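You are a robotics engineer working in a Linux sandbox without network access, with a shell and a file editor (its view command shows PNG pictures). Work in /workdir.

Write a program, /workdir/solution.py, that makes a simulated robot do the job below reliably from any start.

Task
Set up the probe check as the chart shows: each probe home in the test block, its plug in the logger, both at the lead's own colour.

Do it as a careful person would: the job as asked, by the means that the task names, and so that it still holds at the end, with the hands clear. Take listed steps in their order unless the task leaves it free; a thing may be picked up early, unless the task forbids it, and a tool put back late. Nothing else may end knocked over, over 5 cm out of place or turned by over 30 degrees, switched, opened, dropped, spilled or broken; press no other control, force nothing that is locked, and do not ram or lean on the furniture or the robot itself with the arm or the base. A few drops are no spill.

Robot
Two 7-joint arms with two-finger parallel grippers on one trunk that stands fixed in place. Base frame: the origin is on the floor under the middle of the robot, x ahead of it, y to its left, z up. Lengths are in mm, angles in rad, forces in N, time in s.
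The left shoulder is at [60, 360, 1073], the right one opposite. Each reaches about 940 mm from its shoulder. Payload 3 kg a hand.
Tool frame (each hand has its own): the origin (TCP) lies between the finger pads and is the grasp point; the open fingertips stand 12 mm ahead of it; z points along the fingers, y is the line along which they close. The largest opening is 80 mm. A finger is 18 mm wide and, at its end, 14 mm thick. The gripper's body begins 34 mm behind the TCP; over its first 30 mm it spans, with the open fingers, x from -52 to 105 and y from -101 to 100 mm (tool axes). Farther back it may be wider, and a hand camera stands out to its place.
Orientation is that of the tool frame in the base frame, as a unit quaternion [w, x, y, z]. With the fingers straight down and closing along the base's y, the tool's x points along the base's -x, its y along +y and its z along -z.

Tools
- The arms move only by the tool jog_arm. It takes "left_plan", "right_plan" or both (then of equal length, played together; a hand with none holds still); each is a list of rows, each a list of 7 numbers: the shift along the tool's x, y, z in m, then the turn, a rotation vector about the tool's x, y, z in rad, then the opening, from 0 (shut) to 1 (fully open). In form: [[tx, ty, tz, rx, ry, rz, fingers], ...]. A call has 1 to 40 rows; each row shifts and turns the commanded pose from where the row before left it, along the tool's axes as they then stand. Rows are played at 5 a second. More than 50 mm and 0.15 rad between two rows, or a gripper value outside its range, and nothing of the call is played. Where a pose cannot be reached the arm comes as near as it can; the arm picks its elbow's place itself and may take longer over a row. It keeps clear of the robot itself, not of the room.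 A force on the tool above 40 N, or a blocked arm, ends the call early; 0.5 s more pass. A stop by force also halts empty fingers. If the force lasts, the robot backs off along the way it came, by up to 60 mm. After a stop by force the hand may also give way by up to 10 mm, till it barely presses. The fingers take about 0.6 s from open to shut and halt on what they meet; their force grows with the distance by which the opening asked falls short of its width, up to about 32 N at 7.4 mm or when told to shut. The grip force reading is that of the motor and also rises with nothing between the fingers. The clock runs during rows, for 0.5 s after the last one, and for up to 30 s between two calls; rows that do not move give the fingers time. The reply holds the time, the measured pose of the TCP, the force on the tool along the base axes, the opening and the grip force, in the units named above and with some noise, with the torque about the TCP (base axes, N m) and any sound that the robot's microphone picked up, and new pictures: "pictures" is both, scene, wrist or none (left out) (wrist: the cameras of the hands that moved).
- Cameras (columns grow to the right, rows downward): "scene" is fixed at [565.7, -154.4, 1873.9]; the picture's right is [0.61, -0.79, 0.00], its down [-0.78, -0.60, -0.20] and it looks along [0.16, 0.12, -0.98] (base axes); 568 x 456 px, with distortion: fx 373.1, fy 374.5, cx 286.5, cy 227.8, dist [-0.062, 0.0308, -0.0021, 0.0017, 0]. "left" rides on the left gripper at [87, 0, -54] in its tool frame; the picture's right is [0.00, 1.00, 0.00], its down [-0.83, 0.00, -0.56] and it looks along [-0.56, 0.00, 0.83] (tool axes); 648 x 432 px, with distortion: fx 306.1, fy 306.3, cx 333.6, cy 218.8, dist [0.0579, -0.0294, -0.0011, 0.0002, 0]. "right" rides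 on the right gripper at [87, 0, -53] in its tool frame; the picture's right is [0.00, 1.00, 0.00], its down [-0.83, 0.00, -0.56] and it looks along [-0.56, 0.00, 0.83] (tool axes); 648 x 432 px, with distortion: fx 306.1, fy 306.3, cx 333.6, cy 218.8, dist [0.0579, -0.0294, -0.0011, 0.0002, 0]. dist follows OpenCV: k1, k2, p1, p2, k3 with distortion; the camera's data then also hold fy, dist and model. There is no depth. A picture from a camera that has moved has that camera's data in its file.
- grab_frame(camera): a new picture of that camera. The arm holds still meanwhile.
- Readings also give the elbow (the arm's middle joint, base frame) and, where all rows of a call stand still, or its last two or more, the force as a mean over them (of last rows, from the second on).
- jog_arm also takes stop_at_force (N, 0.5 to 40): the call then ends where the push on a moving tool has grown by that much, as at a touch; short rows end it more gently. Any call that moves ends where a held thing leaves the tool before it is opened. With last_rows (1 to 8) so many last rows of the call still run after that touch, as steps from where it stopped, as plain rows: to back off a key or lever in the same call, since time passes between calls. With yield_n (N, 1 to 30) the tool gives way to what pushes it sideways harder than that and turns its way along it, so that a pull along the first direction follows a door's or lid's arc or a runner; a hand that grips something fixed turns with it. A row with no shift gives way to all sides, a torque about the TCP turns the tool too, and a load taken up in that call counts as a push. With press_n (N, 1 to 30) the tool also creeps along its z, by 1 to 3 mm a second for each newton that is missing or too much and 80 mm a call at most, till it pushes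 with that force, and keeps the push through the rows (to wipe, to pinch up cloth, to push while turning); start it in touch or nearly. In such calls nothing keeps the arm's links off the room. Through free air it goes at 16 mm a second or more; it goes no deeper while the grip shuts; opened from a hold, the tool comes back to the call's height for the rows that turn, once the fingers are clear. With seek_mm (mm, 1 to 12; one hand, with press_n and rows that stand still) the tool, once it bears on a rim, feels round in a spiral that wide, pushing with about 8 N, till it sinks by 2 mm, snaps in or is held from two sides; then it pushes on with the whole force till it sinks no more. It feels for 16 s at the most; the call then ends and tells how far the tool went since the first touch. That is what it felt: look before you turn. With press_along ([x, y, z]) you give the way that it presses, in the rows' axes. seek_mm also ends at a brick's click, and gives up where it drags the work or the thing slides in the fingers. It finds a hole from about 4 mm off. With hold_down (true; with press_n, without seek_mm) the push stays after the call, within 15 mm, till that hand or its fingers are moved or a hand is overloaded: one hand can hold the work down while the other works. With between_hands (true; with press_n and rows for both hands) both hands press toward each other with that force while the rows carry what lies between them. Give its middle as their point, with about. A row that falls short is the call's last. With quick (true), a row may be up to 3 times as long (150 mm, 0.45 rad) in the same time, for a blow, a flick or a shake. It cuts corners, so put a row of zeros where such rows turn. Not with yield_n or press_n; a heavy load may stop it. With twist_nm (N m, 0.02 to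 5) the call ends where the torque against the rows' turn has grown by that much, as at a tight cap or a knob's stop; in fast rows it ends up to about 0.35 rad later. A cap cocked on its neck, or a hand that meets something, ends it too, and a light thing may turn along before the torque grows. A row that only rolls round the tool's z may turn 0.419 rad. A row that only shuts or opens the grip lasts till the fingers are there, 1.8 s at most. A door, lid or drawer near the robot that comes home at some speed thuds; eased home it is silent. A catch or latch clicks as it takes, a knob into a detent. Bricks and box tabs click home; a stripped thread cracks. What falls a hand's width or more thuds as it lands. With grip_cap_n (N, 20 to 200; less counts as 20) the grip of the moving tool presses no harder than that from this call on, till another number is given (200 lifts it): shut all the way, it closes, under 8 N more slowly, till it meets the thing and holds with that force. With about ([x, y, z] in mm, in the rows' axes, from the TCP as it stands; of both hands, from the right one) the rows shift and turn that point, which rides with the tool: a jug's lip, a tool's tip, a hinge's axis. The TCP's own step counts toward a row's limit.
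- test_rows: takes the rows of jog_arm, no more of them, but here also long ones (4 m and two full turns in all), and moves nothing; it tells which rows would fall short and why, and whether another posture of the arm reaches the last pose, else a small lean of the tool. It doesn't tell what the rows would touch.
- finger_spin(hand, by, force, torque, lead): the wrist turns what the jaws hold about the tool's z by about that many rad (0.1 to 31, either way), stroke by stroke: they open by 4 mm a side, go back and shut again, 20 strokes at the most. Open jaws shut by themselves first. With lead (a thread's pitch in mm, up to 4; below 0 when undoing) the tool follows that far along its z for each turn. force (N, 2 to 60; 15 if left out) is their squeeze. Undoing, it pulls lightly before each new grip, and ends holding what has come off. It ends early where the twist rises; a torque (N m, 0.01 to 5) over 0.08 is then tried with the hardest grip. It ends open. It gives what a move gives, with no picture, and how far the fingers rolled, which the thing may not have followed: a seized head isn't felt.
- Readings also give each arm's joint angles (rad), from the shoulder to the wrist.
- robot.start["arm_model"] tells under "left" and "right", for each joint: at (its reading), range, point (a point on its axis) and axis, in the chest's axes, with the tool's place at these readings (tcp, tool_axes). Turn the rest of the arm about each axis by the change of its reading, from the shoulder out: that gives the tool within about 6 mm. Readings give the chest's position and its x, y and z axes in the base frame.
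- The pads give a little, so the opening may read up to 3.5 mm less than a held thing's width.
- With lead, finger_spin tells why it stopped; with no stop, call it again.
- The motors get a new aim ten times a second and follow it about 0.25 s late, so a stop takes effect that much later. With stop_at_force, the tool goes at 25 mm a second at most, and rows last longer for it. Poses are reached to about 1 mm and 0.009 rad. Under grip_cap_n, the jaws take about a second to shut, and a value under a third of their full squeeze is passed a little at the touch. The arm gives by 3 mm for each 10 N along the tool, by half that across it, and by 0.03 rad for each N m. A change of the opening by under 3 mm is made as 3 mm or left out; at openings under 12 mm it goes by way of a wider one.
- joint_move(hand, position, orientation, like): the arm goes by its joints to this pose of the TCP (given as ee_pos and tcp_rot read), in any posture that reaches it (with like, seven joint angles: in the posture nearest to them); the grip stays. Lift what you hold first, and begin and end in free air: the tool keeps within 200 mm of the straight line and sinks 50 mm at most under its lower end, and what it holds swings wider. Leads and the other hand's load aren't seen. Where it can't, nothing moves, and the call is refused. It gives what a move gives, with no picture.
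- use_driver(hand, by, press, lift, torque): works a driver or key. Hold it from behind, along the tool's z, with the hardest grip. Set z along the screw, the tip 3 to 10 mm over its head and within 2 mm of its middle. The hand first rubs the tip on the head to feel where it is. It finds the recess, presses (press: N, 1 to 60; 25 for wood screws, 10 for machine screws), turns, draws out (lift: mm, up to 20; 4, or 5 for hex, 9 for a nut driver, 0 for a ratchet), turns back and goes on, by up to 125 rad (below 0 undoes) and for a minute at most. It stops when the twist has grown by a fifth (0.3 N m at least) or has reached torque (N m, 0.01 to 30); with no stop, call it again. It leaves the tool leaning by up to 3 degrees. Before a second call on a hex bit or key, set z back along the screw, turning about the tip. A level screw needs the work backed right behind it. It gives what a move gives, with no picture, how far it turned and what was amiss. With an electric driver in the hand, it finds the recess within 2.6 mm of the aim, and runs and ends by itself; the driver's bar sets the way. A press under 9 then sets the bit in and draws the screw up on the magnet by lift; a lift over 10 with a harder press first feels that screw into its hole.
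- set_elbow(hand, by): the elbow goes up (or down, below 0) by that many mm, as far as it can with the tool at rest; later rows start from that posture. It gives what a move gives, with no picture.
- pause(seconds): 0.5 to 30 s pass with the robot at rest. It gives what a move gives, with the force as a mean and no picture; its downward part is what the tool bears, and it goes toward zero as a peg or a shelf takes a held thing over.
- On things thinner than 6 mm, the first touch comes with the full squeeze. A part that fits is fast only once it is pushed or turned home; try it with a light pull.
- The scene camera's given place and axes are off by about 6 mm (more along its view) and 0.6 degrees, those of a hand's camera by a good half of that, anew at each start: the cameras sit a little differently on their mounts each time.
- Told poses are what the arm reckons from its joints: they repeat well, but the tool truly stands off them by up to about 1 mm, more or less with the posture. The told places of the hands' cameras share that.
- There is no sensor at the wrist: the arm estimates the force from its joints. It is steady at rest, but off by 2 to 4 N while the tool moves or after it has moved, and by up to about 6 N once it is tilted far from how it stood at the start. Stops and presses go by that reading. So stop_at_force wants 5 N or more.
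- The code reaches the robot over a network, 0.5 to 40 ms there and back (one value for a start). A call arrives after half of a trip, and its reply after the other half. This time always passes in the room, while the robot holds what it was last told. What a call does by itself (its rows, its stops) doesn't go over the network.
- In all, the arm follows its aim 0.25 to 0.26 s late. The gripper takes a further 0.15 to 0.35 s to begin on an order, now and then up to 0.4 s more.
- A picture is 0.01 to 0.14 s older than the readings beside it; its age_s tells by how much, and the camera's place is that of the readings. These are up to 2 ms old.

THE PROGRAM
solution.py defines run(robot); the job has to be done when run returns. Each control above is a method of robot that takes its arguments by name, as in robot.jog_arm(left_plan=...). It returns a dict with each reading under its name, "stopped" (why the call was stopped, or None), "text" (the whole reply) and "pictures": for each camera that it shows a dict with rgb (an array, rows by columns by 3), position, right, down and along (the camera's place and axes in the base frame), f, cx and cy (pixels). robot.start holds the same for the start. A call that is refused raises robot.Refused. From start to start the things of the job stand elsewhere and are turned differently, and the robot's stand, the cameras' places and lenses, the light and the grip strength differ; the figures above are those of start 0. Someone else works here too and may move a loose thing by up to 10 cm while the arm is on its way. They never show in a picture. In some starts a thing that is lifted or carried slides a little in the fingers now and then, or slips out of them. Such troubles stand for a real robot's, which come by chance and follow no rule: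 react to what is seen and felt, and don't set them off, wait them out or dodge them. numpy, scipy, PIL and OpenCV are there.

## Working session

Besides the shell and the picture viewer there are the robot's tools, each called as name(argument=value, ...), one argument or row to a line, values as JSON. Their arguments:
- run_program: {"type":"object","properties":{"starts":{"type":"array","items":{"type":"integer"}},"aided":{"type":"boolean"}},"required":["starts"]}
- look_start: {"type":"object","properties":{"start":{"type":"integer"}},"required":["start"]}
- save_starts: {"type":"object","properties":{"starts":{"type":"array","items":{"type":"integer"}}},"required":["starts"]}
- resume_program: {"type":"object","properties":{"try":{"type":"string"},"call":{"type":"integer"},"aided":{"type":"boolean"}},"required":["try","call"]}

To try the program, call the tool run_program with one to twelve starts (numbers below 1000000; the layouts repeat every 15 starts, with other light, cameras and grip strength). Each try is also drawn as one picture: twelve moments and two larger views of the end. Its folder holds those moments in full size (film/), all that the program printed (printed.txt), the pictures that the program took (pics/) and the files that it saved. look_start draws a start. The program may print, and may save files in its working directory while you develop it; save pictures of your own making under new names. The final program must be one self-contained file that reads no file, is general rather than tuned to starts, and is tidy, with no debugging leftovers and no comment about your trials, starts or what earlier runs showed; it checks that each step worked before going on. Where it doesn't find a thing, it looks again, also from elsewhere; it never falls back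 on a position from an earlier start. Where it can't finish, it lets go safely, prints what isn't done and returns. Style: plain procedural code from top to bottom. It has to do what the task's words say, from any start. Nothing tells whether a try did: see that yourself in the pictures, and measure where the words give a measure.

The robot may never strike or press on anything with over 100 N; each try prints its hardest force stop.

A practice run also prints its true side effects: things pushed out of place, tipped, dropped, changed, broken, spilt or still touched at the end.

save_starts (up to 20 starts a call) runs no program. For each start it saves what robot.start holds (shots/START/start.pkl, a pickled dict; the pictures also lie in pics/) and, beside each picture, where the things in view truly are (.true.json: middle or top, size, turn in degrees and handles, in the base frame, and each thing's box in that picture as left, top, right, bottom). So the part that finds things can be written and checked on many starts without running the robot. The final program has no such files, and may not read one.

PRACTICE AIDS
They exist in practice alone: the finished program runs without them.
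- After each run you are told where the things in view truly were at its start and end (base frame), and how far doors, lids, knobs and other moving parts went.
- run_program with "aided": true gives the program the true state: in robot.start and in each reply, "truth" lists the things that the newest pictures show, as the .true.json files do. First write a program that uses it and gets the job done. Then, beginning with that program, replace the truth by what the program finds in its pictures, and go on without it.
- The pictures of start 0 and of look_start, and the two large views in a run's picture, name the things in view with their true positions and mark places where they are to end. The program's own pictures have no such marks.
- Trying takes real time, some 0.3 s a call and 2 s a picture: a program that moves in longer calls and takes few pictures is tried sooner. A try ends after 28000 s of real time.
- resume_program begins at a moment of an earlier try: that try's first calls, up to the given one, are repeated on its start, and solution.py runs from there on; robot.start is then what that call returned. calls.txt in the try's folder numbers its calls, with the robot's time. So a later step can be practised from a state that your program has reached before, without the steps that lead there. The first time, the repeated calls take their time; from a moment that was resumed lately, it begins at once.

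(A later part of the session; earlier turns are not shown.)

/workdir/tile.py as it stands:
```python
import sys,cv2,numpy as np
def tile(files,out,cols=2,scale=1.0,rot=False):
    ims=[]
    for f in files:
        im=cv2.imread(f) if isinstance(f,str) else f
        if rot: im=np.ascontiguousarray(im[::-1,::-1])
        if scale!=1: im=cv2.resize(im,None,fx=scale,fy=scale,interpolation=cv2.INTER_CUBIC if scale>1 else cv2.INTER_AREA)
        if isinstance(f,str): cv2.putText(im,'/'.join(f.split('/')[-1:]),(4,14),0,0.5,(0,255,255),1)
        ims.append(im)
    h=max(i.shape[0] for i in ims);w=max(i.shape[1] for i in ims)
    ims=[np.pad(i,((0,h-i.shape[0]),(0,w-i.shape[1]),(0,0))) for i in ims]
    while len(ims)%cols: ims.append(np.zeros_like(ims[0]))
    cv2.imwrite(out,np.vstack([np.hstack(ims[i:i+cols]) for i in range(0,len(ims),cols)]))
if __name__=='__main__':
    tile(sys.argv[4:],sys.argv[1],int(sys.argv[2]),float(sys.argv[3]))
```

View /workdir/pics/a.png

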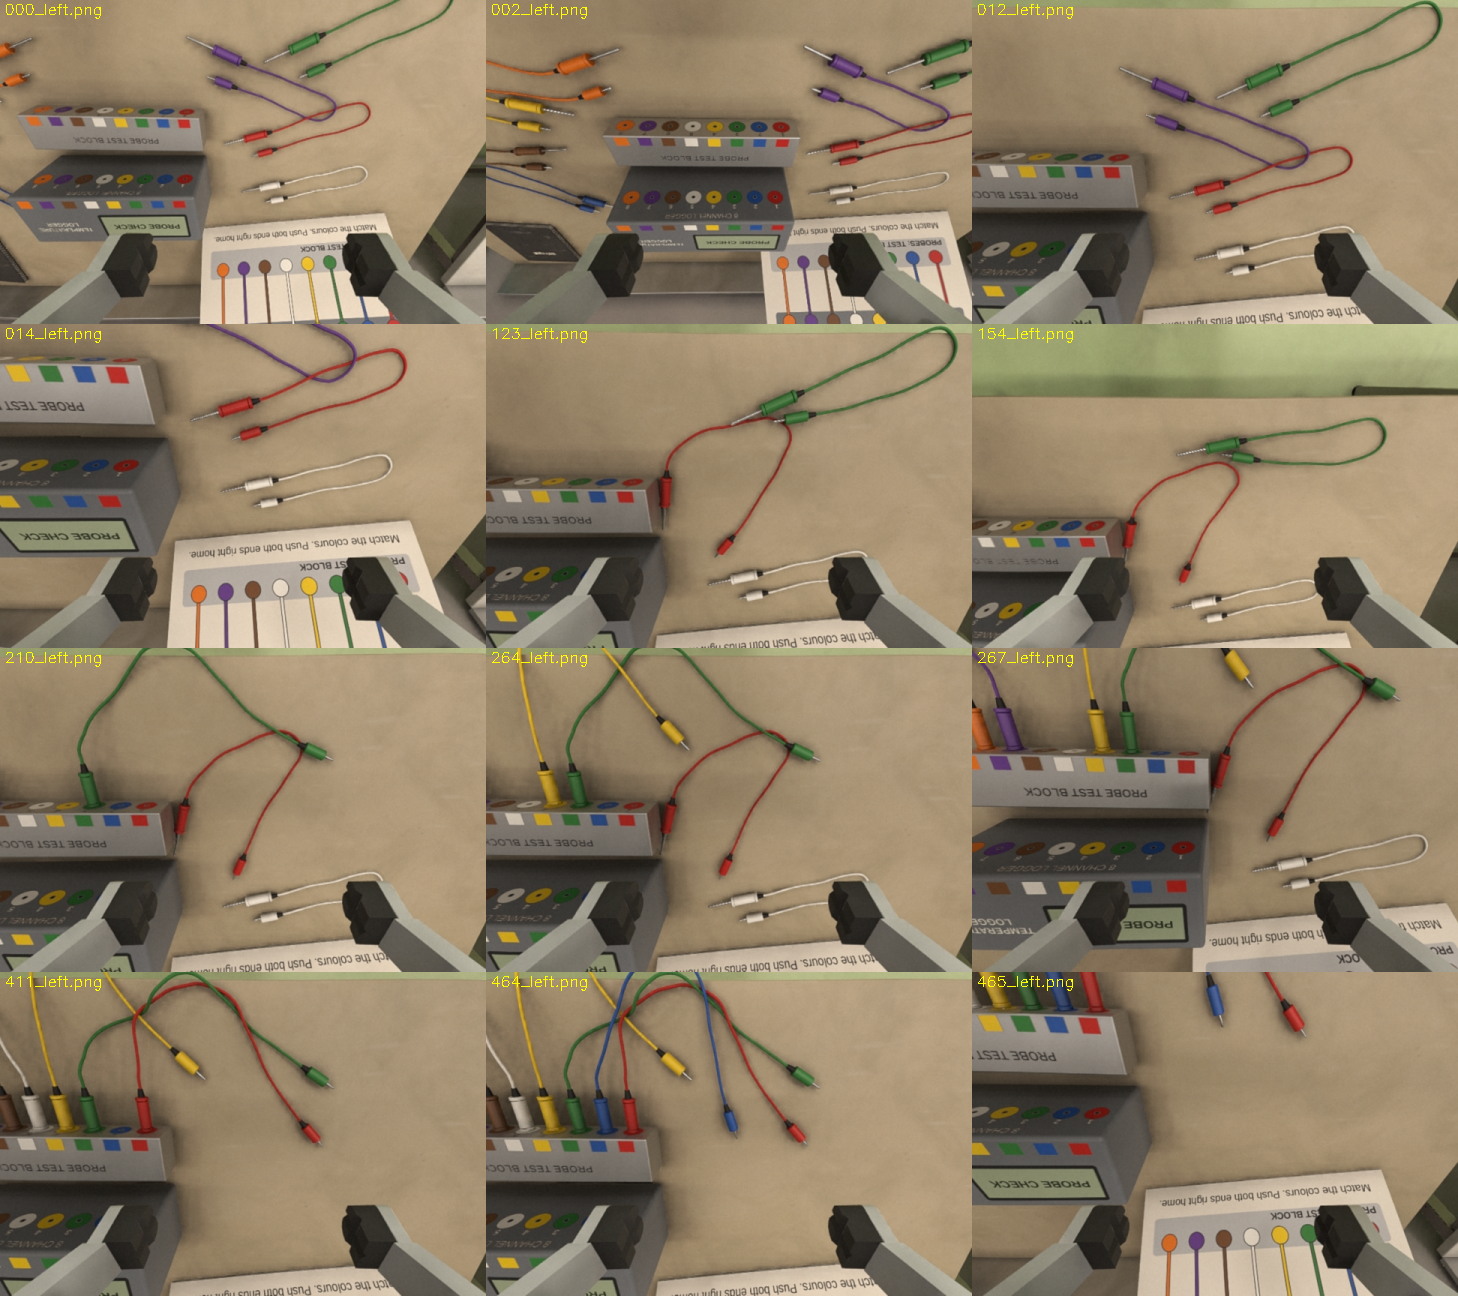

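```bash
cd /workdir; ls runs | tail -50 | tr '\n' ' '; echo; cat dev/debug.py; grep -n "=====\|spot\|hover" runs/026_start90/notes.txt | head -80
```

```text
020_start51 021_start51 022_start51 023_start51 024_start61 024_start62 024_start63 024_start66 024_start67 024_start68 024_start70 024_start71 024_start72 024_start73 024_start74 024_start75 025_start62 025_start68 026_start76 026_start77 026_start78 026_start79 026_start80 026_start81 026_start83 026_start84 026_start86 026_start87 026_start89 026_start90 027_start90 028_start90 029_start78 029_start80 029_start81 029_start84 029_start87 029_start90 030_start100 030_start102 030_start103 030_start104 030_start105 030_start92 030_start93 030_start95 030_start96 030_start97 030_start98 030_start99 
import pickle, os
np.set_printoptions(precision=2, suppress=True, linewidth=250)
LOG = []
OUT = []
STATE = {}
LIMIT = 8
CAP = 2600
FILM = False
PROBES_ONLY = False
RESUME = None
def resumed():
    if RESUME:
        state = pickle.loads(pickle.load(open(RESUME[0] + "/state.pkl", "rb"))[RESUME[1]])
        world.update(state)
    return bool(RESUME)
def note(*words):
    OUT.append(f"[{world.get('calls', 0)}] " + " ".join(str(w) for w in words))
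    if words[0] == "=====":
        STATE[world["calls"]] = pickle.dumps({k: v for k, v in world.items() if k not in ("robot", "reading", "views")})
def begin(kind, colour):
    world["job"] = (kind, colour)
    note("=====", kind, colour, world["reading"]["t"])
JOINTS = []
def trace(hand, reading, path):
    world["calls"] = world.get("calls", 0) + 1
    extra = " | ".join(l for l in reading["text"].split("\n") if not l.startswith(("left_", "right_", "chest", "t:", "left joints", "right joints")))
    p, a = tool_pose(hand)
    if reading["t"] > CAP:
        raise SystemExit("cap")
    JOINTS.append((world["calls"], reading["left_joint angles"], reading["right_joint angles"], reading["left_opening"], reading["right_opening"]))
    err = np.round(p - path[-1][0], 1) if len(path) else ""
    other = "left" if hand == "right" else "right"
    hold = f"H{reading[other + '_wrist_force']}" if np.linalg.norm(reading[other + "_wrist_force"]) > 8 else ""
    note("   ", hand[0], reading["t"], p.round(1), (a / DEG).round(1), "err", err, "F", reading[hand + "_wrist_force"], hold, "o", reading[hand + "_opening"], extra[:260])
def keep(hand, reading):
    LOG.append(dict(call=world["calls"], hand=hand, pic=reading["pictures"][hand], truth=reading.get("truth"), pose=tool_pose(hand), opening=reading[hand + "_opening"],
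                    fix=world["fix"][hand], table=world["table"].get(hand), rows=dict(world.get("rows", {})), order=world.get("order"), job=world.get("job"), held=world.get("held"), home=set(world.get("home", ()))))
def film(hand):
    reading = world["robot"].grab_frame(camera="scene")
    world["calls"] += 1
    LOG.append(dict(call=world["calls"], hand=hand, pic=reading["pictures"]["scene"], truth=reading.get("truth"), job=world.get("job"), tag="film"))
    note("film", [(t["name"], t["centre"]) for t in reading.get("truth", []) if t["name"].startswith(world["job"][1] + " p")])
def tag(name):
    LOG[-1]["tag"] = name
def finish():
    pickle.dump(LOG, open("log.pkl", "wb"))
    pickle.dump(JOINTS, open("joints.pkl", "wb"))
    pickle.dump(STATE, open("state.pkl", "wb"))
    open("notes.txt", "w").write("\n".join(OUT))
_run = run
def run(robot):
    try:
        _run(robot)
    finally:
        finish()
23:[19] ===== probe orange 63.5
28:[21] hover [ 565.74 -142.59  747.3     1.49    0.  ]
38:[26] spot [ 594. -370.  743.] 0.4
89:[56] ===== probe green 154.6
95:[59] hover [565.18 157.8  747.3    5.07   0.  ]
105:[64] spot [590. 280. 743.] 1.3
152:[93] ===== probe yellow 245.6
158:[96] hover [ 645.92 -271.73  747.3     1.74    0.  ]
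168:[101] spot [592. 186. 743.] 2.3
183:[112] hover [568.22 -20.37 747.3   -0.     0.  ]
235:[142] ===== probe purple 368.9
244:[147] hover [642.98 230.21 747.3    4.73   0.  ]
254:[152] spot [ 594. -268.  743.] 1.0
271:[164] hover [566.67 -85.72 747.3    0.08   0.  ]
323:[194] ===== probe brown 501.9
328:[196] hover [ 732.17 -256.12  747.3     1.49    0.  ]
338:[201] spot [ 664. -284.  743.] 0.9
385:[230] ===== probe red 584.6
391:[233] hover [719.29 202.36 747.3    4.6    0.  ]
401:[238] spot [594. 344. 743.] 0.4
448:[267] ===== probe blue 675.7
488:[272] hover [ 883.65 -230.59  742.      1.46    0.  ]
491:[272] spot [ 814. -370.  743.] 2.0
506:[284] hover [ 837.19 -297.2   747.3     1.1     0.  ]
516:[289] spot [660. 208. 743.] 2.1
531:[300] hover [561.36 -45.91 747.3    0.25   0.  ]
583:[330] ===== probe white 847.6
590:[334] hover [876.23 219.57 747.3    5.12   0.  ]
600:[339] spot [ 654. -214.  743.] 2.2
617:[351] hover [564.58 -24.61 747.3    0.01   0.  ]
669:[381] ===== survey  972.1
676:[387] ===== plug white 994.5
680:[388] hover [ 643.36 -273.19  746.4    -0.61    0.  ]
695:[396] hover [ 632.74 -287.23  746.4    -0.61    0.  ]
740:[420] ===== plug blue 1066.5
745:[422] hover [631.96 210.25 746.4    0.94   0.  ]
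792:[446] ===== plug red 1129.8
796:[447] hover [624.35 313.05 746.4    0.8    0.  ]
843:[471] ===== plug brown 1189.6
848:[473] hover [ 684.02 -285.48  746.4    -0.52    0.  ]
902:[499] ===== plug purple 1253.7
906:[500] hover [ 589.45 -320.03  746.4    -0.79    0.  ]
952:[524] ===== plug yellow 1310.4
957:[526] hover [598.21 189.26 746.4    0.68   0.  ]
1027:[564] hover [549.71 364.   742.     0.71   0.  ]
1031:[564] spot [836. 304. 743.] 7.2
1103:[603] hover [739.03 378.51 742.    -0.39   0.  ]
1107:[603] spot [594. 408. 743.] 6.2
1156:[643] hover [534.57 253.74 742.     1.76   0.  ]
1160:[644] hover [532.13 251.89 742.    -0.77   0.  ]
1164:[644] spot [684. 264. 743.] 10.1
1225:[684] hover [618.89 391.39 742.    -0.5    0.  ]
1229:[684] spot [594. 400. 743.] 7.3
1249:[701] hover [648.56 223.2  746.4    1.35   0.  ]
1253:[702] hover [548.12 288.08 746.4   -0.35   0.  ]
1257:[703] hover [679.04 211.96 746.4    1.96   0.  ]
1283:[706] hover [559.95 383.6  742.    -0.41   0.  ]
1287:[706] spot [594. 392. 743.] 8.5
1336:[722] hover [544.94 289.5  742.     1.27   0.  ]
1340:[722] spot [742. 276. 743.] 2.5
1357:[736] hover [591.59 254.01 746.4   -1.04   0.  ]
1388:[742] hover [536.84 276.14 742.     1.65   0.  ]
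1392:[742] spot [798. 228. 743.] 3.4
1457:[783] hover [715.7  329.07 742.    -0.58   0.  ]
1461:[783] spot [834. 276. 743.] 6.8
1475:[794] hover [807.26 262.79 746.4    0.61   0.  ]
1517:[816] ===== plug green 2087.2
1537:[829] hover [600.45 293.44 746.4   -0.24   0.  ]
1572:[838] hover [533.5  323.91 742.    -0.29   0.  ]
1576:[838] spot [822. 260. 743.] 3.7
1592:[851] hover [792.6  247.98 746.4    3.57   0.  ]
1614:[863] hover [741.82 247.63 746.4    0.7    0.  ]
1660:[887] ===== plug orange 2292.0
1682:[901] hover [545.74  73.78 746.4   -0.35   0.  ]
1699:[911] hover [529.72  81.7  746.4   -0.37   0.  ]
1715:[921] hover [497.66  86.96 742.    -0.76   0.  ]
1719:[921] spot [554. -12. 743.] 23.2
1732:[931] hover [546.6   71.86 746.4   -0.39   0.  ]
1747:[939] hover [548.22  73.54 746.4   -0.38   0.  ]
1765:[950] hover [525.77  62.51 742.    -0.36   0.  ]
```

```bash
cd /workdir; cat dev/t_plan.py; cat dev/s.sh; cat dev/sum.py; cat build.sh; cat dev/ed.py
```

```text
# t_plan.py scale run:call[,call..] ... -> top-down rectified views in the block's frame
import pickle,glob,sys,numpy as np,re,cv2
src=''.join(open(f'dev/{n}.py').read() for n in('p1_look','p2_move','p3_pick','p4_seat'))
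exec('\n'.join(l for l in src.split('\n') if not l.endswith('#DEBUG')))
sys.path.insert(0,'/workdir')
from tile import tile
def plan(ls):
    row=ls[0]['rows']['probe']
    a,b=np.meshgrid(np.arange(170,-190,-1.0),np.arange(400,-400,-1.0),indexing='ij')
    P=np.stack([a,b,np.full(a.shape,-19.0)],-1)@row_axes(row)+row[:3]
    out=np.zeros(a.shape+(3,),np.float32); best=np.full(a.shape,1e9)
    for l in ls:
        v=plain_view(l['pic'],l['fix']); px=project(v,P)
        im=sample(np.asarray(l['pic']['rgb'],np.float32),px,-1.0)
        d=np.linalg.norm(px-[330,170],axis=2)+1e9*((im[...,0]<0)|(px[...,1]>310))
        m=d<best; out[m]=im[m]; best=np.minimum(best,d)
    im=np.ascontiguousarray(out[...,::-1].clip(0,255).astype(np.uint8))
    for y in range(-300,301,100):
        for x in (100,0,-100): cv2.circle(im,(400-y,170-x),2,(255,0,255),-1)
    return im
if __name__=='__main__':
    ims=[]
    for a in sys.argv[3:]:
        run,what=a.split(':')
        L=pickle.load(open('runs/'+run+'/log.pkl','rb'))
        if what=='mid': ls=[l for l in L if l.get('tag')=='survey' and l['job'] and l['job'][0]=='survey'][:4:2]
        elif what=='end': ls=[l for l in L if l.get('tag')=='after'][:4:2]
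        else: ls=[l for l in L if l['call'] in map(int,what.split(','))]
        im=plan(ls); cv2.putText(im,a,(4,20),0,0.7,(0,255,255),2); ims.append(im)
    tile(ims,'/workdir/pics/a.png',int(sys.argv[1]),float(sys.argv[2]))
#!/bin/bash
python dev/sum.py "$@" | grep -Ev "^[0-9]+@[0-9]+ (probe [a-z]+: h spot\S+( R\?)*( rest[0-9],\S+ h)? st( R\?)* e[4-7] SNAP(39|4[0-2]) o-?[01].[05]|plug [a-z]+: h( ! swing)? st( R\?)* e[4-7] SNAP1[3-6] o-?[01].[05]|survey :|check :( o-?[012].[05]){16})$" | cut -c1-${W:-400}
import sys,re,glob
for run in sys.argv[1:]:
    print('##',run)
    line='';
    for l in open(run+'/notes.txt'):
        l=re.sub(r' +',' ',l.strip()); c=l.split(']')[0][1:]
        if '=====' in l:
            if line: print(line)
            w=l.split(); line=f"{c}@{float(w[-1]):.0f} {w[2]} {w[3] if len(w)>4 else ''}:"; continue
        if '] hover' in l: line+=' h'
        elif '] spot' in l: line+=' spot'+l.split('spot')[1].replace('. ',' ').replace(' 743.]',']').replace('[ ','[').replace(' ',',').strip(',')
        elif '] rest' in l: line+=' rest'+','.join(f'{float(v):.0f}' for v in re.findall(r'-?\d+\.?\d*',l.split('rest')[1])[:3])
        elif '] entered' in l: line+=' e'+f"{float(l.split('[')[2].split()[0]):.0f}"
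        elif '] row None' in l: line+=' R?'
        elif '] hold' in l and float(l.split()[-1])<=0.6: line+=' H?'
        elif '] pushed' in l: line+=' SNAP'+f"{float(l.split('[')[2].split()[0]):.0f}"
        elif '] not snapped' in l: line+=' no'+f"{float(l.split('[')[2].split()[0]):.0f}"
        elif '] pressed' in l: line+=' P'+l.split()[2][0]+f"{float(l.split()[3]):.0f}"
        elif '] in socket' in l: line+=' o'+l.split()[5]+('?' if float(l.split()[-1])<=0.55 else '')
        elif '! posture' in l: pass
        elif '] steady' in l: line+=' st'
        elif 'LOST' in l: line+=' LOST'+c
        elif '] !' in l: line+=' '+l.split('] ')[1]
        else:
            for k,v in(('leant','LEANT'),('blocked','BLOCK'),('limit at','F40'),('thud','THUD'),('out of reach','reach'),('left the','DROP'),('slip','SLIP')):
                if k in l: line+=f' {v}{c}'
    print(line)
#!/bin/bash
# build.sh [final]
cd /workdir
if [ "$1" = final ]; then cat dev/p[0-9]_*.py | grep -v '#DEBUG$' > solution.py; else cat dev/p[0-9]_*.py dev/debug.py > solution.py; fi
python -m py_compile solution.py
def sub(path, old, new):
    s=open(path).read()
    assert s.count(old)==1, (path, old[:60], s.count(old))
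    open(path,'w').write(s.replace(old,new))
def block(path, first, last, new):
    s=open(path).read()
    i=s.index(first); j=s.index(last,i) if last else len(s)
    open(path,'w').write(s[:i]+new+s[j:])
p1,p2,p3,p4=('dev/p1_look.py','dev/p2_move.py','dev/p3_pick.py','dev/p4_seat.py')
```

```bash
cd /workdir; python dev/t_plan.py 3 0.62 $(for r in runs/026_*; do echo $(basename $r):mid; done) 2>&1 | tail -3; cp pics/a.png pics/mid.png; python dev/t_plan.py 3 0.62 $(for r in runs/026_*; do [ $r != runs/026_start90 ] && echo $(basename $r):end; done) 2>&1 | tail -3
```

```text
(no output)
```

View /workdir/pics/mid.png

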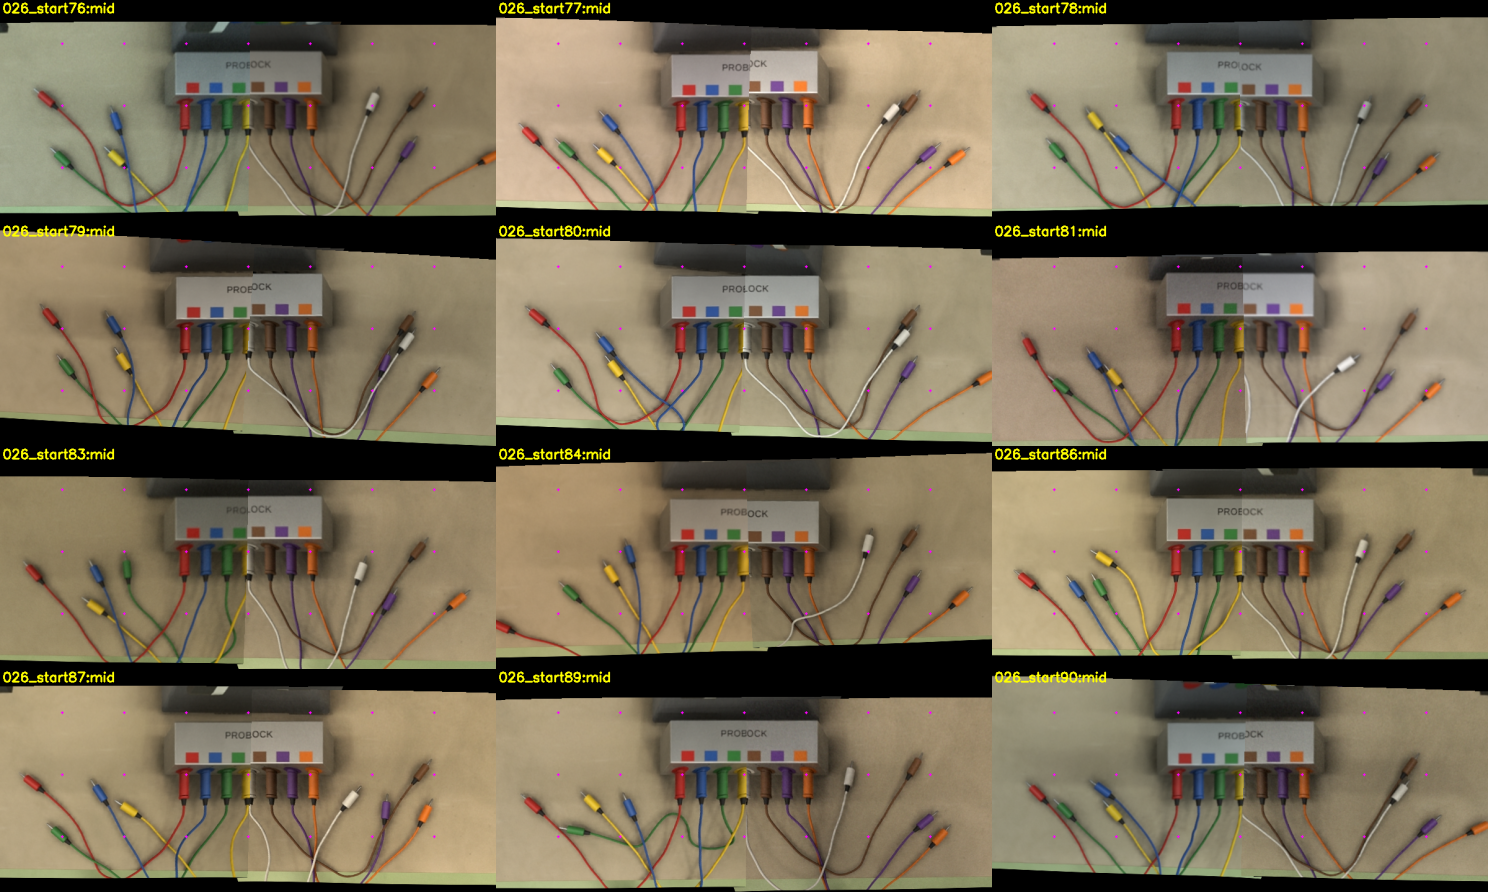

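View /workdir/pics/a.png

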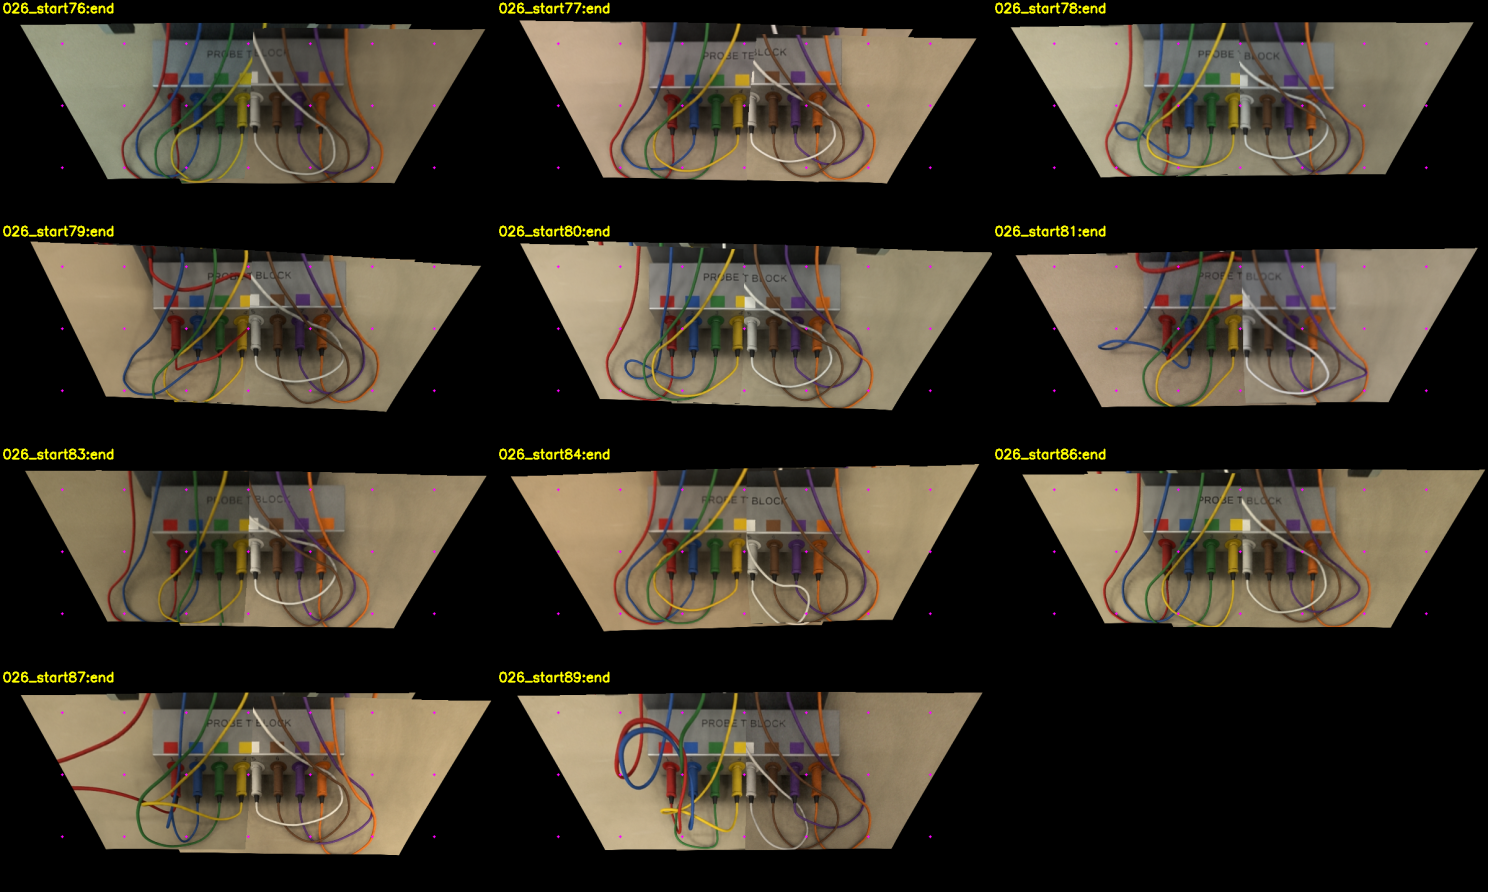

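```bash
cd /workdir; mkdir -p dev/old9; cp dev/p?_*.py dev/debug.py dev/old9/; cat dev/p1_look.py
```

```text
"""Set up the probe check: each probe into the test block and its plug into the logger, colour by colour.

Lengths are in mm and angles in rad, in the base frame. A hand's attitude is (yaw, pitch, roll), all zero with the
fingers down and the camera on the robot's side. An end's pose is (x, y, z, heading, tilt) of the middle of its grip.
"""
import cv2
import numpy as np
from scipy.optimize import linear_sum_assignment
from scipy.spatial.transform import Rotation

DEG = np.pi / 180
UP = np.array([0.0, 0.0, 1.0])
SIDE = {"left": 1, "right": -1}
OTHER = {"left": "right", "right": "left"}
TABLE = 740.0
SPACING = 32.0
DISC = 12.3
HOME = 2.5
PATIENCE = 5000.0

# The block takes the probes, the logger the plugs: height of the sockets, of the top above them, and so on.
UNITS = {
    "probe": dict(height=22.0, top=24.25, label=9.65, depth=60.0, width=136.0),
    "plug": dict(height=80.0, top=45.4, label=13.1, depth=95.0, width=136.0),
}
# Half length and radius of an end's grip, length of its pin, how deep that goes in freely, and how high to aim it.
ENDS = {
    "probe": dict(half=21.3, radius=7.3, pin=39.1, free=25.0, aim=0.5),
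    "plug": dict(half=13.5, radius=6.4, pin=13.3, free=5.0, aim=-0.6),
}
CORD = dict(half=12.0, radius=2.0)
# Hue in degrees and its tolerance, range of saturation, range of log brightness: all against the bare table.
COLOURS = {
    "red": (-3, 15, 0.5, 9.0, -9.0, 9.0),
    "blue": (232, 22, 0.4, 9.0, -9.0, 9.0),
    "green": (148, 25, 0.35, 9.0, -9.0, 9.0),
    "yellow": (86, 11, 0.45, 9.0, -9.0, 9.0),
    "white": (243, 30, 0.07, 0.33, -0.25, 9.0),
    "brown": (24, 30, 0.11, 0.56, -1.6, -0.08),
    "purple": (292, 24, 0.35, 9.0, -9.0, 9.0),
    "orange": (48, 20, 0.45, 9.0, -0.9, 9.0),
}

world = {}


# ---------------------------------------------------------------- geometry and fitting

def unit(vectors):
    return vectors / (np.linalg.norm(vectors, axis=-1, keepdims=True) + 1e-9)


def ramp(x, low, high):
    return np.clip((x - low) / (high - low), 0.0, 1.0)


def direction(heading, tilt=0.0):
    heading, tilt = np.broadcast_arrays(heading, tilt)
    return np.stack([np.cos(heading) * np.cos(tilt), np.sin(heading) * np.cos(tilt), np.sin(tilt)], -1)


def nearest_turn(angle, near):
    return angle + 2 * np.pi * np.round((near - angle) / (2 * np.pi))


def combinations(*choices):
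    return np.stack(np.meshgrid(*choices, indexing="ij"), -1).reshape(-1, len(choices)).astype(float)


def grid(x0, x1, y0, y1, z, step):
    x, y = np.meshgrid(np.arange(x0, x1, step), np.arange(y0, y1, step), indexing="ij")
    return np.stack([x, y, np.full(x.shape, z)], -1).astype(float)


def solve(residuals, prior, spread, start, tolerance, rounds=6):
    """Robust Gauss-Newton fit of pixel residuals, held to a prior."""
    x, spread = np.array(start, float), np.asarray(spread, float)
    for _ in range(rounds):
        r = residuals(x)
        jacobian = np.array([(residuals(x + 1e-3 * s) - r) / 1e-3 for s in np.diag(spread)]).T
        weights = 0.25 / (1 + (r / tolerance) ** 2)
        normal = (jacobian.T * weights) @ jacobian + np.eye(len(x))
        x -= spread * np.linalg.solve(normal, jacobian.T @ (weights * r) + (x - prior) / spread)
    return x


def climb(score, start, spread, rounds=8, count=200):
    """Random search that narrows down on the best scores."""
    random, best, spread = np.random.default_rng(0), np.array(start, float), np.array(spread, float)
    for _ in range(rounds):
        trials = best + spread * random.standard_normal((count, len(best)))
        trials[0] = best
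        elite = trials[np.argsort(-score(trials))[:count // 8]]
        best, spread = elite.mean(0), 0.3 * spread + 0.7 * elite.std(0)
    return best, float(score(best[None])[0])


# ---------------------------------------------------------------- pictures

def with_fix(view, fix):
    """The view with its camera shifted (mm) and turned (centirad) from where it is told to be."""
    return dict(view, position=view["told"] + fix[:3] @ view["told_axes"],
                axes=Rotation.from_rotvec(fix[3:6] / 100).as_matrix() @ view["told_axes"])


def plain_view(picture, fix):
    u, _, v = np.linalg.svd(np.array([picture[k] for k in ("right", "down", "along")], float))
    rgb = cv2.GaussianBlur(np.asarray(picture["rgb"], np.float32), (0, 0), 0.6)
    return with_fix(dict(picture, rgb=rgb, told=np.array(picture["position"], float), told_axes=u @ v), fix)


def project(view, points):
    q = (points - view["position"]) @ view["axes"].T
    depth = np.maximum(q[..., 2], 1e-3)
    x, y = np.clip(q[..., 0] / depth, -1.5, 1.5), np.clip(q[..., 1] / depth, -1.5, 1.5)
    k1, k2, p1, p2, k3 = view["dist"]
    r = x * x + y * y
    s = 1 + r * (k1 + r * (k2 + r * k3))
    u = x * s + 2 * p1 * x * y + p2 * (r + 2 * x * x)
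    v = y * s + p1 * (r + 2 * y * y) + 2 * p2 * x * y
    return np.stack([view["f"] * u + view["cx"], view["fy"] * v + view["cy"]], -1)


def sample(image, pixels, outside=0.0):
    flat = pixels.reshape(-1, 2).astype(np.float32)
    count = len(flat)
    flat = np.pad(flat, ((0, 512 - count % 512), (0, 0))).reshape(-1, 512, 2)
    values = cv2.remap(image, flat, None, cv2.INTER_LINEAR, borderValue=(outside,) * 4)
    return values.reshape((-1,) + image.shape[2:])[:count].reshape(pixels.shape[:-1] + image.shape[2:])


def chroma(rgb):
    logs = np.log(rgb + 4.0)
    return np.stack([logs[..., 0] - logs[..., 1], logs[..., 1] - logs[..., 2]], -1)


def table_colour(view):
    """The commonest colour on the table's top: the white balance for this camera."""
    colours = sample(view["rgb"], project(view, grid(520, 900, -450, 450, TABLE, 5)), -1e3).reshape(-1, 3)
    colours = colours[colours.min(1) > 50]
    tints = chroma(colours)
    centre = np.median(tints, 0)
    for share in (60, 45, 30, 30):
        distance = np.linalg.norm(tints - centre, axis=1)
        near = distance <= np.percentile(distance, share)
        centre = tints[near].mean(0)
    return np.median(colours[near], 0)


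def add_shades(view, table):
    """Adds to the view how much each pixel looks like each lead's colour, like black and like bare table."""
    tint = chroma(view["rgb"]) - chroma(table)
    hue, saturation = np.arctan2(tint[..., 1], tint[..., 0]) / DEG, np.hypot(tint[..., 0], tint[..., 1])
    value, bare = np.log(view["rgb"].max(2) + 4.0), saturation < 0.05
    value -= np.median(value[bare]) if bare.mean() > 0.15 else np.log(0.9 * table.max())
    view.update(soft=np.sqrt(view["rgb"]), value=value.astype(np.float32), shades={})
    view["vivid"] = ramp(np.linalg.norm(tint + [0.05, 0.12], axis=2), 0.15, 0.45).astype(np.float32)
    view["black"] = (ramp(value, -0.5, -1.2) * ramp(saturation, 0.7, 0.4)).astype(np.float32)
    view["bare"] = (ramp(saturation, 0.14, 0.07) * ramp(value, -1.2, -0.8)).astype(np.float32)
    for name, (centre, width, least, most, darkest, brightest) in COLOURS.items():
        shade = ramp(np.abs((hue - centre + 180) % 360 - 180), 1.25 * width, 0.75 * width)
        shade *= ramp(saturation, 0.7 * least, 1.3 * least) * ramp(saturation, 1.15 * most, 0.85 * most)
        shade *= ramp(value, darkest - 0.2, darkest + 0.2) * ramp(value, brightest + 0.1, brightest - 0.1)
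        view["shades"][name] = shade.astype(np.float32)
    return view


def find_edges(view, pixels, across, span, width=1.5):
    """The strongest edge within span of each pixel, along the given directions, and whether it is a clear one."""
    steps = np.reshape(span, (-1, 1)) * np.linspace(-1, 1, 41) + np.zeros((len(pixels), 1))
    lines, half = pixels[:, None] + steps[..., None] * across[:, None], 0.5 * across[:, None]
    slope = np.linalg.norm(sample(view["soft"], lines + half, np.nan) - sample(view["soft"], lines - half, np.nan), axis=2)
    inside, slope = np.isfinite(slope).all(1), np.nan_to_num(slope) + 1e-4
    peak = steps[np.arange(len(steps)), slope.argmax(1)]
    weights = slope ** 3 * (np.abs(steps - peak[:, None]) < np.reshape(width, (-1, 1)))
    found = pixels + ((weights * steps).sum(1) / weights.sum(1))[:, None] * across
    return found, inside & (slope.max(1) > 0.25) & (np.abs(peak) < 0.95 * span)


# ---------------------------------------------------------------- the rows of sockets: (x, y, z, yaw) of their middles

def row_axes(row):
    return np.array([direction(row[3]), direction(row[3] + np.pi / 2), UP])


def socket_place(kind, colour):
    row = world["rows"][kind]
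    return row[:3] + SPACING * (3.5 - world["order"][kind].index(colour)) * row_axes(row)[1]


def row_marks(kind):
    """Points on each socket's coloured disc and on its label on the top, in the row's axes."""
    shape = UNITS[kind]
    marks = [(0, 9.5 * np.cos(a), 9.5 * np.sin(a)) for a in np.arange(4) * np.pi / 2]
    marks += [(shape["label"] + a, b, shape["top"]) for a in (-4.5, 4.5) for b in (-6.5, 6.5)]
    return np.array(marks) + SPACING * (3.5 - np.arange(8))[:, None, None] * [0, 1, 0]


def search_row(view, kind):
    """The best place for a row of eight evenly spaced patches of colour, and its score."""
    shape, step, layers = UNITS[kind], 2.0, []
    for height in (shape["height"], shape["height"] + shape["top"]):
        points = grid(450, 1050, -450, 450, TABLE + height, step)
        layers.append(cv2.GaussianBlur(sample(view["vivid"], project(view, points)), (0, 0), 0.8))
    best = (None, -np.inf)
    for yaw in np.arange(-30, 30.1, 1.5) * DEG:
        score = 0.0
        for layer, back, spread in zip(layers, (0.0, shape["label"]), (7.0, 5.0)):
            kernel = np.zeros((101, 161), np.float32)
            marks = [(SPACING * (k - 3.5) + side, 1 / 16) for k in range(8) for side in (-spread, spread)]
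            for along, weight in marks + [(SPACING * (k - 3), -1 / 7) for k in range(7)]:
                spot = (along * direction(yaw + np.pi / 2) + back * direction(yaw)) / step
                kernel[50 + round(spot[0]), 80 + round(spot[1])] += weight
            score = score + cv2.filter2D(layer, -1, kernel, borderType=cv2.BORDER_CONSTANT) / 2
        at = np.unravel_index(score.argmax(), score.shape)
        if score[at] > best[1]:
            best = (np.array([*points[at][:2], TABLE + shape["height"], yaw]), float(score[at]))
    return best


def read_colours(view, kind, row):
    """Gives each socket its colour; the row may be a socket or two off. Returns row, colours and how well they match."""
    best = (row, None, -1.0)
    for shift in (0, -1, 1, -2, 2):
        moved = row + [*(shift * SPACING * row_axes(row)[1]), 0]
        pixels = project(view, moved[:3] + row_marks(kind) @ row_axes(moved))
        match = np.array([sample(shade, pixels).mean(1) for shade in view["shades"].values()]).T
        sockets, colours = linear_sum_assignment(-match)
        if match[sockets, colours].mean() > best[2]:
            best = (moved, [list(COLOURS)[c] for c in colours], match[sockets, colours].mean())
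    return best


def row_outline(kind):
    shape, points, normals = UNITS[kind], [], []
    for k in range(8):
        middle = np.array([0.0, SPACING * (3.5 - k), 0.0])
        for angle in np.arange(32) * np.pi / 16:
            normals.append([0.0, np.cos(angle), np.sin(angle)])
            points.append(middle + DISC * np.array(normals[-1]))
        for along in (-0.6, -0.2, 0.2, 0.6):
            for a, b in ((1, along), (-1, along), (along, 1), (along, -1)):
                normals.append([int(a), int(b), 0.0])
                points.append(middle + [shape["label"] + 7.0 * a, 9.0 * b, shape["top"]])
    return np.array(points), np.array(normals)


def trace_row(view, kind, row, reach):
    """Where the outlines of the discs and labels show in the picture, within reach (mm) of their expected places."""
    local, normals = row_outline(kind)
    points, normals = row[:3] + local @ row_axes(row), normals @ row_axes(row)
    tangents = np.cross(normals, np.where(local[:, 2:] > DISC + 1, UP, row_axes(row)[0]))
    pixels = project(view, points)
    across = unit(project(view, points + 0.5 * tangents) - pixels)[:, ::-1] * [1, -1]
    scale = np.sum((project(view, points + normals) - pixels) * across, 1)
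    across, scale = across * np.sign(scale)[:, None], np.abs(scale)
    found, clear = find_edges(view, pixels, across, np.maximum(reach * scale, 2.0), np.maximum(0.6 * scale, 1.5))
    gap = np.maximum(1.2 * scale, 2.0)[:, None] * across
    for k, colour in enumerate(world["order"][kind]):
        part, shade = slice(48 * k, 48 * k + 48), view["shades"][colour]
        clear[part] &= sample(shade, found[part] - gap[part]) - sample(shade, found[part] + gap[part]) > 0.4
    clear &= scale > 0.3
    return local[clear], found[clear], across[clear]


def row_misfit(view, row, edges):
    local, found, across = edges
    return np.sum((project(view, row[:3] + local @ row_axes(row)) - found) * across, 1)


def refine_row(view, kind, start, spread):
    """The row's pose near a first guess, the edges that show it, and how many of them fit (0 if too few do)."""
    row = start
    for reach in (3.5, 2.0, 1.0):
        edges = trace_row(view, kind, row, reach)
        row = solve(lambda r: row_misfit(view, r, edges), start, spread, row, reach / 3, 4)
    fitting = np.sum(np.abs(row_misfit(view, row, edges)) < 1.1)
    return row, edges, fitting * (fitting >= max(35, 0.65 * len(edges[0])))


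def fit_row(view, kind):
    """The row's pose in this picture and the edges that show it, or None. It counts as moved only if that fits clearly better."""
    last, marks = world["rows"][kind], row_marks(kind)
    near, far = np.arange(-14, 14.1, 1.0), np.arange(-130, 130.1, 3.25)
    best = refine_row(view, kind, last, [0.8, 0.8, 0.4, 0.005])
    for trials in (combinations(near, near, [0], [0]), combinations(far, far, [0], np.arange(-24, 25, 3) * DEG)):
        score = []
        for turn in np.unique(trials[:, 3]):
            rows = last + trials[trials[:, 3] == turn]
            points = rows[:, None, None, :3] + marks @ row_axes(rows[0])
            seen = [sample(view["shades"][c], project(view, points[:, k])) for k, c in enumerate(world["order"][kind])]
            score.append(np.c_[np.sum(seen, (0, 2)), rows])
        score = np.concatenate(score)
        moved = refine_row(view, kind, score[score[:, 0] >= score[:, 0].max() - 0.3, 1:].mean(0), [4.0, 4.0, 1.0, 0.02])
        best = moved if moved[2] > max(best[2] + 15, 50) else best
        if best[2]:
            return best[:2]
    return None


def unit_box(kind):
    """Middle, axes and half sizes of the block or the logger."""
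    shape, row = UNITS[kind], world["rows"][kind]
    tall = shape["height"] + shape["top"]
    middle = np.array([*(row[:3] + shape["depth"] / 2 * row_axes(row)[0])[:2], TABLE + tall / 2])
    return middle, row_axes(row), np.array([shape["depth"] / 2, shape["width"], tall / 2])


def surfaces(height):
    """Grids of points at this height over the table, over the block's top and over the logger's."""
    tops = [middle + grid(-half[0], half[0], -half[1], half[1], half[2] + height, 1.5) @ axes
            for middle, axes, half in map(unit_box, UNITS)]
    return [grid(460, 1030, -750, 750, TABLE + height, 1.5)] + tops


def hidden(view, points):
    """Whether the block or the logger stands between the camera and each point."""
    result = np.zeros(points.shape[:-1], bool)
    for kind in UNITS:
        middle, axes, half = unit_box(kind)
        start, way = (view["position"] - middle) @ axes.T, (points - view["position"]) @ axes.T + 1e-9
        low, high = (-half - start) / way, (half - start) / way
        result |= np.minimum(low, high).max(-1) < np.minimum(np.maximum(low, high).min(-1), 1.0)
    return result


# ---------------------------------------------------------------- the ends of the leads

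def end_score(view, colour, kind, poses):
    """How well the picture shows this end at each of the poses: about 1.6 at best."""
    half, radius, pin = (ENDS[kind][k] for k in ("half", "radius", "pin"))
    centres, along = poses[:, :3], direction(poses[:, 3], poses[:, 4])
    sight = unit(centres - view["position"])
    across = unit(np.cross(along, sight))
    ahead = np.sign(np.sum(along * sight, 1))[:, None] * np.cross(along, across)
    axes = np.stack([along, across, ahead], 1)

    def read(image, points):
        return sample(image, project(view, centres[:, None] + np.array(points) @ axes))

    shade, stations = view["shades"][colour], np.linspace(1.2 - half, half - 1.2, 7)
    grip = read(shade, [(s, k * (radius - 1.5), 0) for s in stations for k in (-1, 0, 1)]).mean(1)
    beside = read(shade, [(s, k * (radius + 1.3), 0) for s in stations for k in (-1, 1)]).mean(1)
    beyond = read(shade, [(s * (half + d), k * 4, s * 0.7 * radius) for k in (-1, 1) for s, d in ((1, 1.5), (1, 5), (-1, 1.5))])
    boot = read(view["black"], [(-half - s, k * 1.2, -2) for s in (2, 5, 8) for k in (-1, 1)]).mean(1)
    lines = read(view["value"], [(s, k, 0) for s in np.linspace(half + 6, half + pin - 2, 5) for k in (-5, -1, 0, 1, 5)])
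    lines = lines.reshape(-1, 5, 5)
    metal = ramp(np.abs(lines[..., 1:4] - lines[..., [0, 4]].mean(2, keepdims=True)).mean(2), 0.0, 0.25).mean(1)
    return grip * (1 + 0.5 * boot + 0.2 * metal) - 0.6 * beside - 0.5 * beyond.mean(1)


def spot_ends(view, colour):
    """Everything in the picture that may be an end of this lead, lying on the table or on a unit; the best first."""
    found = []
    for points, doubt in zip(surfaces(7.0), (0.0, 0.25, 0.25)):
        plan = cv2.blur(sample(view["shades"][colour], project(view, points)), (7, 7))
        count, labels = cv2.connectedComponents((plan > 0.62).astype(np.uint8))
        for blob in (points[labels == label] for label in range(1, count)):
            if not 8 < len(blob) < 900 or hidden(view, blob).mean() > 0.5:
                continue
            middle, tries = blob.mean(0), []
            main = np.linalg.svd(blob - middle, full_matrices=False)[2][0]
            for kind, shape in ENDS.items():
                for turn in (0, np.pi):
                    start = [*middle[:2], middle[2] - 7.0 + shape["radius"], np.arctan2(main[1], main[0]) + turn, 0.0]
                    pose, score = climb(lambda poses: end_score(view, colour, kind, poses), start, [5, 5, 0, 0.25, 0], 7, 120)
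                    tries.append(dict(kind=kind, pose=pose, score=score - doubt))
            found.append(max(tries, key=lambda end: end["score"]))
    return sorted(found, key=lambda end: -end["score"])


def cord_pieces(view, colour, near):
    """Poses of short straight pieces of this lead's cord, on the table or on a unit; the nearest to a place first."""
    pieces = []
    for points in surfaces(CORD["radius"]):
        seen = ((sample(view["shades"][colour], project(view, points)) > 0.5) & ~hidden(view, points)).astype(np.uint8)
        thick = cv2.dilate(cv2.erode(seen, np.ones((6, 6), np.uint8)), np.ones((21, 21), np.uint8))
        cord = points[seen > thick]
        for point in cord[::5]:
            piece = cord[np.linalg.norm(cord - point, axis=1) < CORD["half"]]
            _, spread, axes = np.linalg.svd(piece - piece.mean(0))
            if len(piece) > 25 and spread[0] > 3.5 * spread[1] and all(np.linalg.norm(p[:3] - point) > 15 for p in pieces):
                pieces.append(np.r_[piece.mean(0), np.arctan2(axes[0, 1], axes[0, 0]), 0.0])
    return sorted(pieces, key=lambda piece: np.linalg.norm(piece[:2] - near[:2]))


def end_outline(kind):
    """Marks on an end's outline as the holding hand sees it: station, radius, angle, whether lengthwise, and part."""
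    half, rim, pin = ENDS[kind]["half"], ENDS[kind]["radius"] + 0.28, ENDS[kind]["pin"]
    marks = [(-half, 4.0, a, 0, 0) for a in np.linspace(-95, 95, 13)]
    marks += [(-half - 10.3 * t, 4.0 - 1.33 * t, a, 1, 0) for t in (0.25, 0.45, 0.65, 0.85) for a in (-108, 108)]
    marks += [(1.05 - half, rim, s * a, 0, 1) for a in np.linspace(85, 140, 8) for s in (-1, 1)]
    marks += [(-half - 10.3, 1.75, a, 0, 1) for a in (-30, -10, 10, 30)]
    marks += [(half - (2.6 if kind == "probe" else 0.4), rim, a, 0, 2) for a in np.linspace(-50, 50, 13)]
    if kind == "probe":
        marks += [(half + pin - d, 1.9, a, 1, 2) for d in (3, 6, 9, 12) for a in (-88, 88)]
        marks += [(half + pin, 1.5, a, 0, 2) for a in (-25, 0, 25)]
    return np.array(marks) * [1, 1, DEG, 1, 1]


def outline_pixels(view, marks, poses):
    """Where the marks show for each pose, and the outward direction across the outline there."""
    centres, along = poses[:, None, :3], direction(poses[:, 3], poses[:, 4])[:, None]
    side = unit(np.cross(along, view["position"] - centres))
    station, radius, angle, lengthwise = (marks[:, i, None] for i in range(4))
    out = np.cos(angle) * np.cross(side, along) + np.sin(angle) * side
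    points = centres + station * along + radius * out
    tangents = np.where(lengthwise, along + 0.13 * out * (station < 0), np.cross(along, out))
    pixels = project(view, points)
    across = unit(project(view, points + 0.2 * tangents) - pixels)[..., ::-1] * [1, -1]
    return pixels, across * np.sign(np.sum((project(view, points + 0.2 * out) - pixels) * across, -1))[..., None]


def outline_score(view, marks, poses, gap=1.5):
    pixels, across = outline_pixels(view, marks, poses)
    step = sample(view["soft"], pixels + gap * across) - sample(view["soft"], pixels - gap * across)
    step = np.where(marks[:, 4] == 0, np.maximum(step.max(-1), 0), np.linalg.norm(step, axis=-1))
    return (step / (step + 1.0)).mean(1)


def fit_held(view, kind, guess):
    """The pose of an end between the fingers, found near the guess or farther off, and the share of its outline seen."""
    marks, half = end_outline(kind), ENDS[kind]["half"]
    rear = guess[:3] - half * direction(guess[3], guess[4])
    sight = unit(rear - view["position"])
    side = unit(np.cross(direction(guess[3], guess[4]), sight))

    def poses(x):
        angles = guess[3:] + x[:, 3:]
        return np.c_[rear + x[:, :3] @ [side, np.cross(side, sight), sight] + half * direction(*angles.T), angles]

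    def misfit(x):
        return np.sum((outline_pixels(view, marks, poses(x[None]))[0][0] - found) * across, 1) * clear

    back, fits = marks[marks[:, 4] < 2], []
    trials = combinations([-0.7, 0, 0.7], np.arange(-12, 12.1, 0.4), np.arange(-9, 9.1, 3), [0], np.array([-22, -10, 0, 10]) * DEG)
    far = trials[np.argmax(outline_score(view, back, poses(trials), 2.0))]
    far, _ = climb(lambda x: outline_score(view, back, poses(x)), far, [0.3, 0.3, 2.0, 0, 0.1], 6)
    for start, tilts in ((np.zeros(5), np.arange(-2.4, 2.5, 0.3)), (far, np.arange(-8.1, 8.2, 0.3))):
        trials = start + combinations([-0.3, 0, 0.3], [-0.3, 0, 0.3], [0], np.arange(-2, 2.1, 0.5) * DEG, tilts * DEG)
        x = trials[np.argmax(outline_score(view, marks, poses(trials)))]
        for span in (2.2, 1.8):
            pixels, across = (v[0] for v in outline_pixels(view, marks, poses(x[None])))
            found, clear = find_edges(dict(soft=view["rgb"] / 10), pixels, across, span)
            x = solve(lambda x: 4 * misfit(x), np.zeros(5), [1, 5, 4, 0.03, 0.15], x, 2.0, 4)
        fits.append((poses(x[None])[0], np.mean(clear & (np.abs(misfit(x)) < 0.6))))
    return fits[int(fits[1][1] > fits[0][1] + 0.05)]


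def in_socket(view, kind, colour):
    """How far the end stands out from its home in the socket and its pose, or None if it is not seen there."""
    shape, marks = ENDS[kind], end_outline(kind)
    out, yaw, droop = combinations(np.arange(-2, shape["pin"] - 4, 0.5), np.linspace(-1, 1, 7), (0.7, 1.0)).T
    play = np.where(shape["pin"] - out < shape["free"], 0.75 / (shape["pin"] - out), 0.0)
    angles = np.stack([world["rows"][kind][3] + yaw * play, droop * play], 1)
    poses = np.c_[socket_place(kind, colour) - (shape["half"] + out)[:, None] * direction(*angles.T), angles]
    score = outline_score(view, marks[marks[:, 4] < 2], poses) + 0.3 * end_score(view, colour, kind, poses)
    best = score.argmax()
    note("in socket", colour, kind, out[best], (poses[best, 3:] - [world["rows"][kind][3], 0]) / DEG, poses[best, :3], score[best].round(2))  #DEBUG
    return (out[best], poses[best]) if score[best] > 0.55 else None
```

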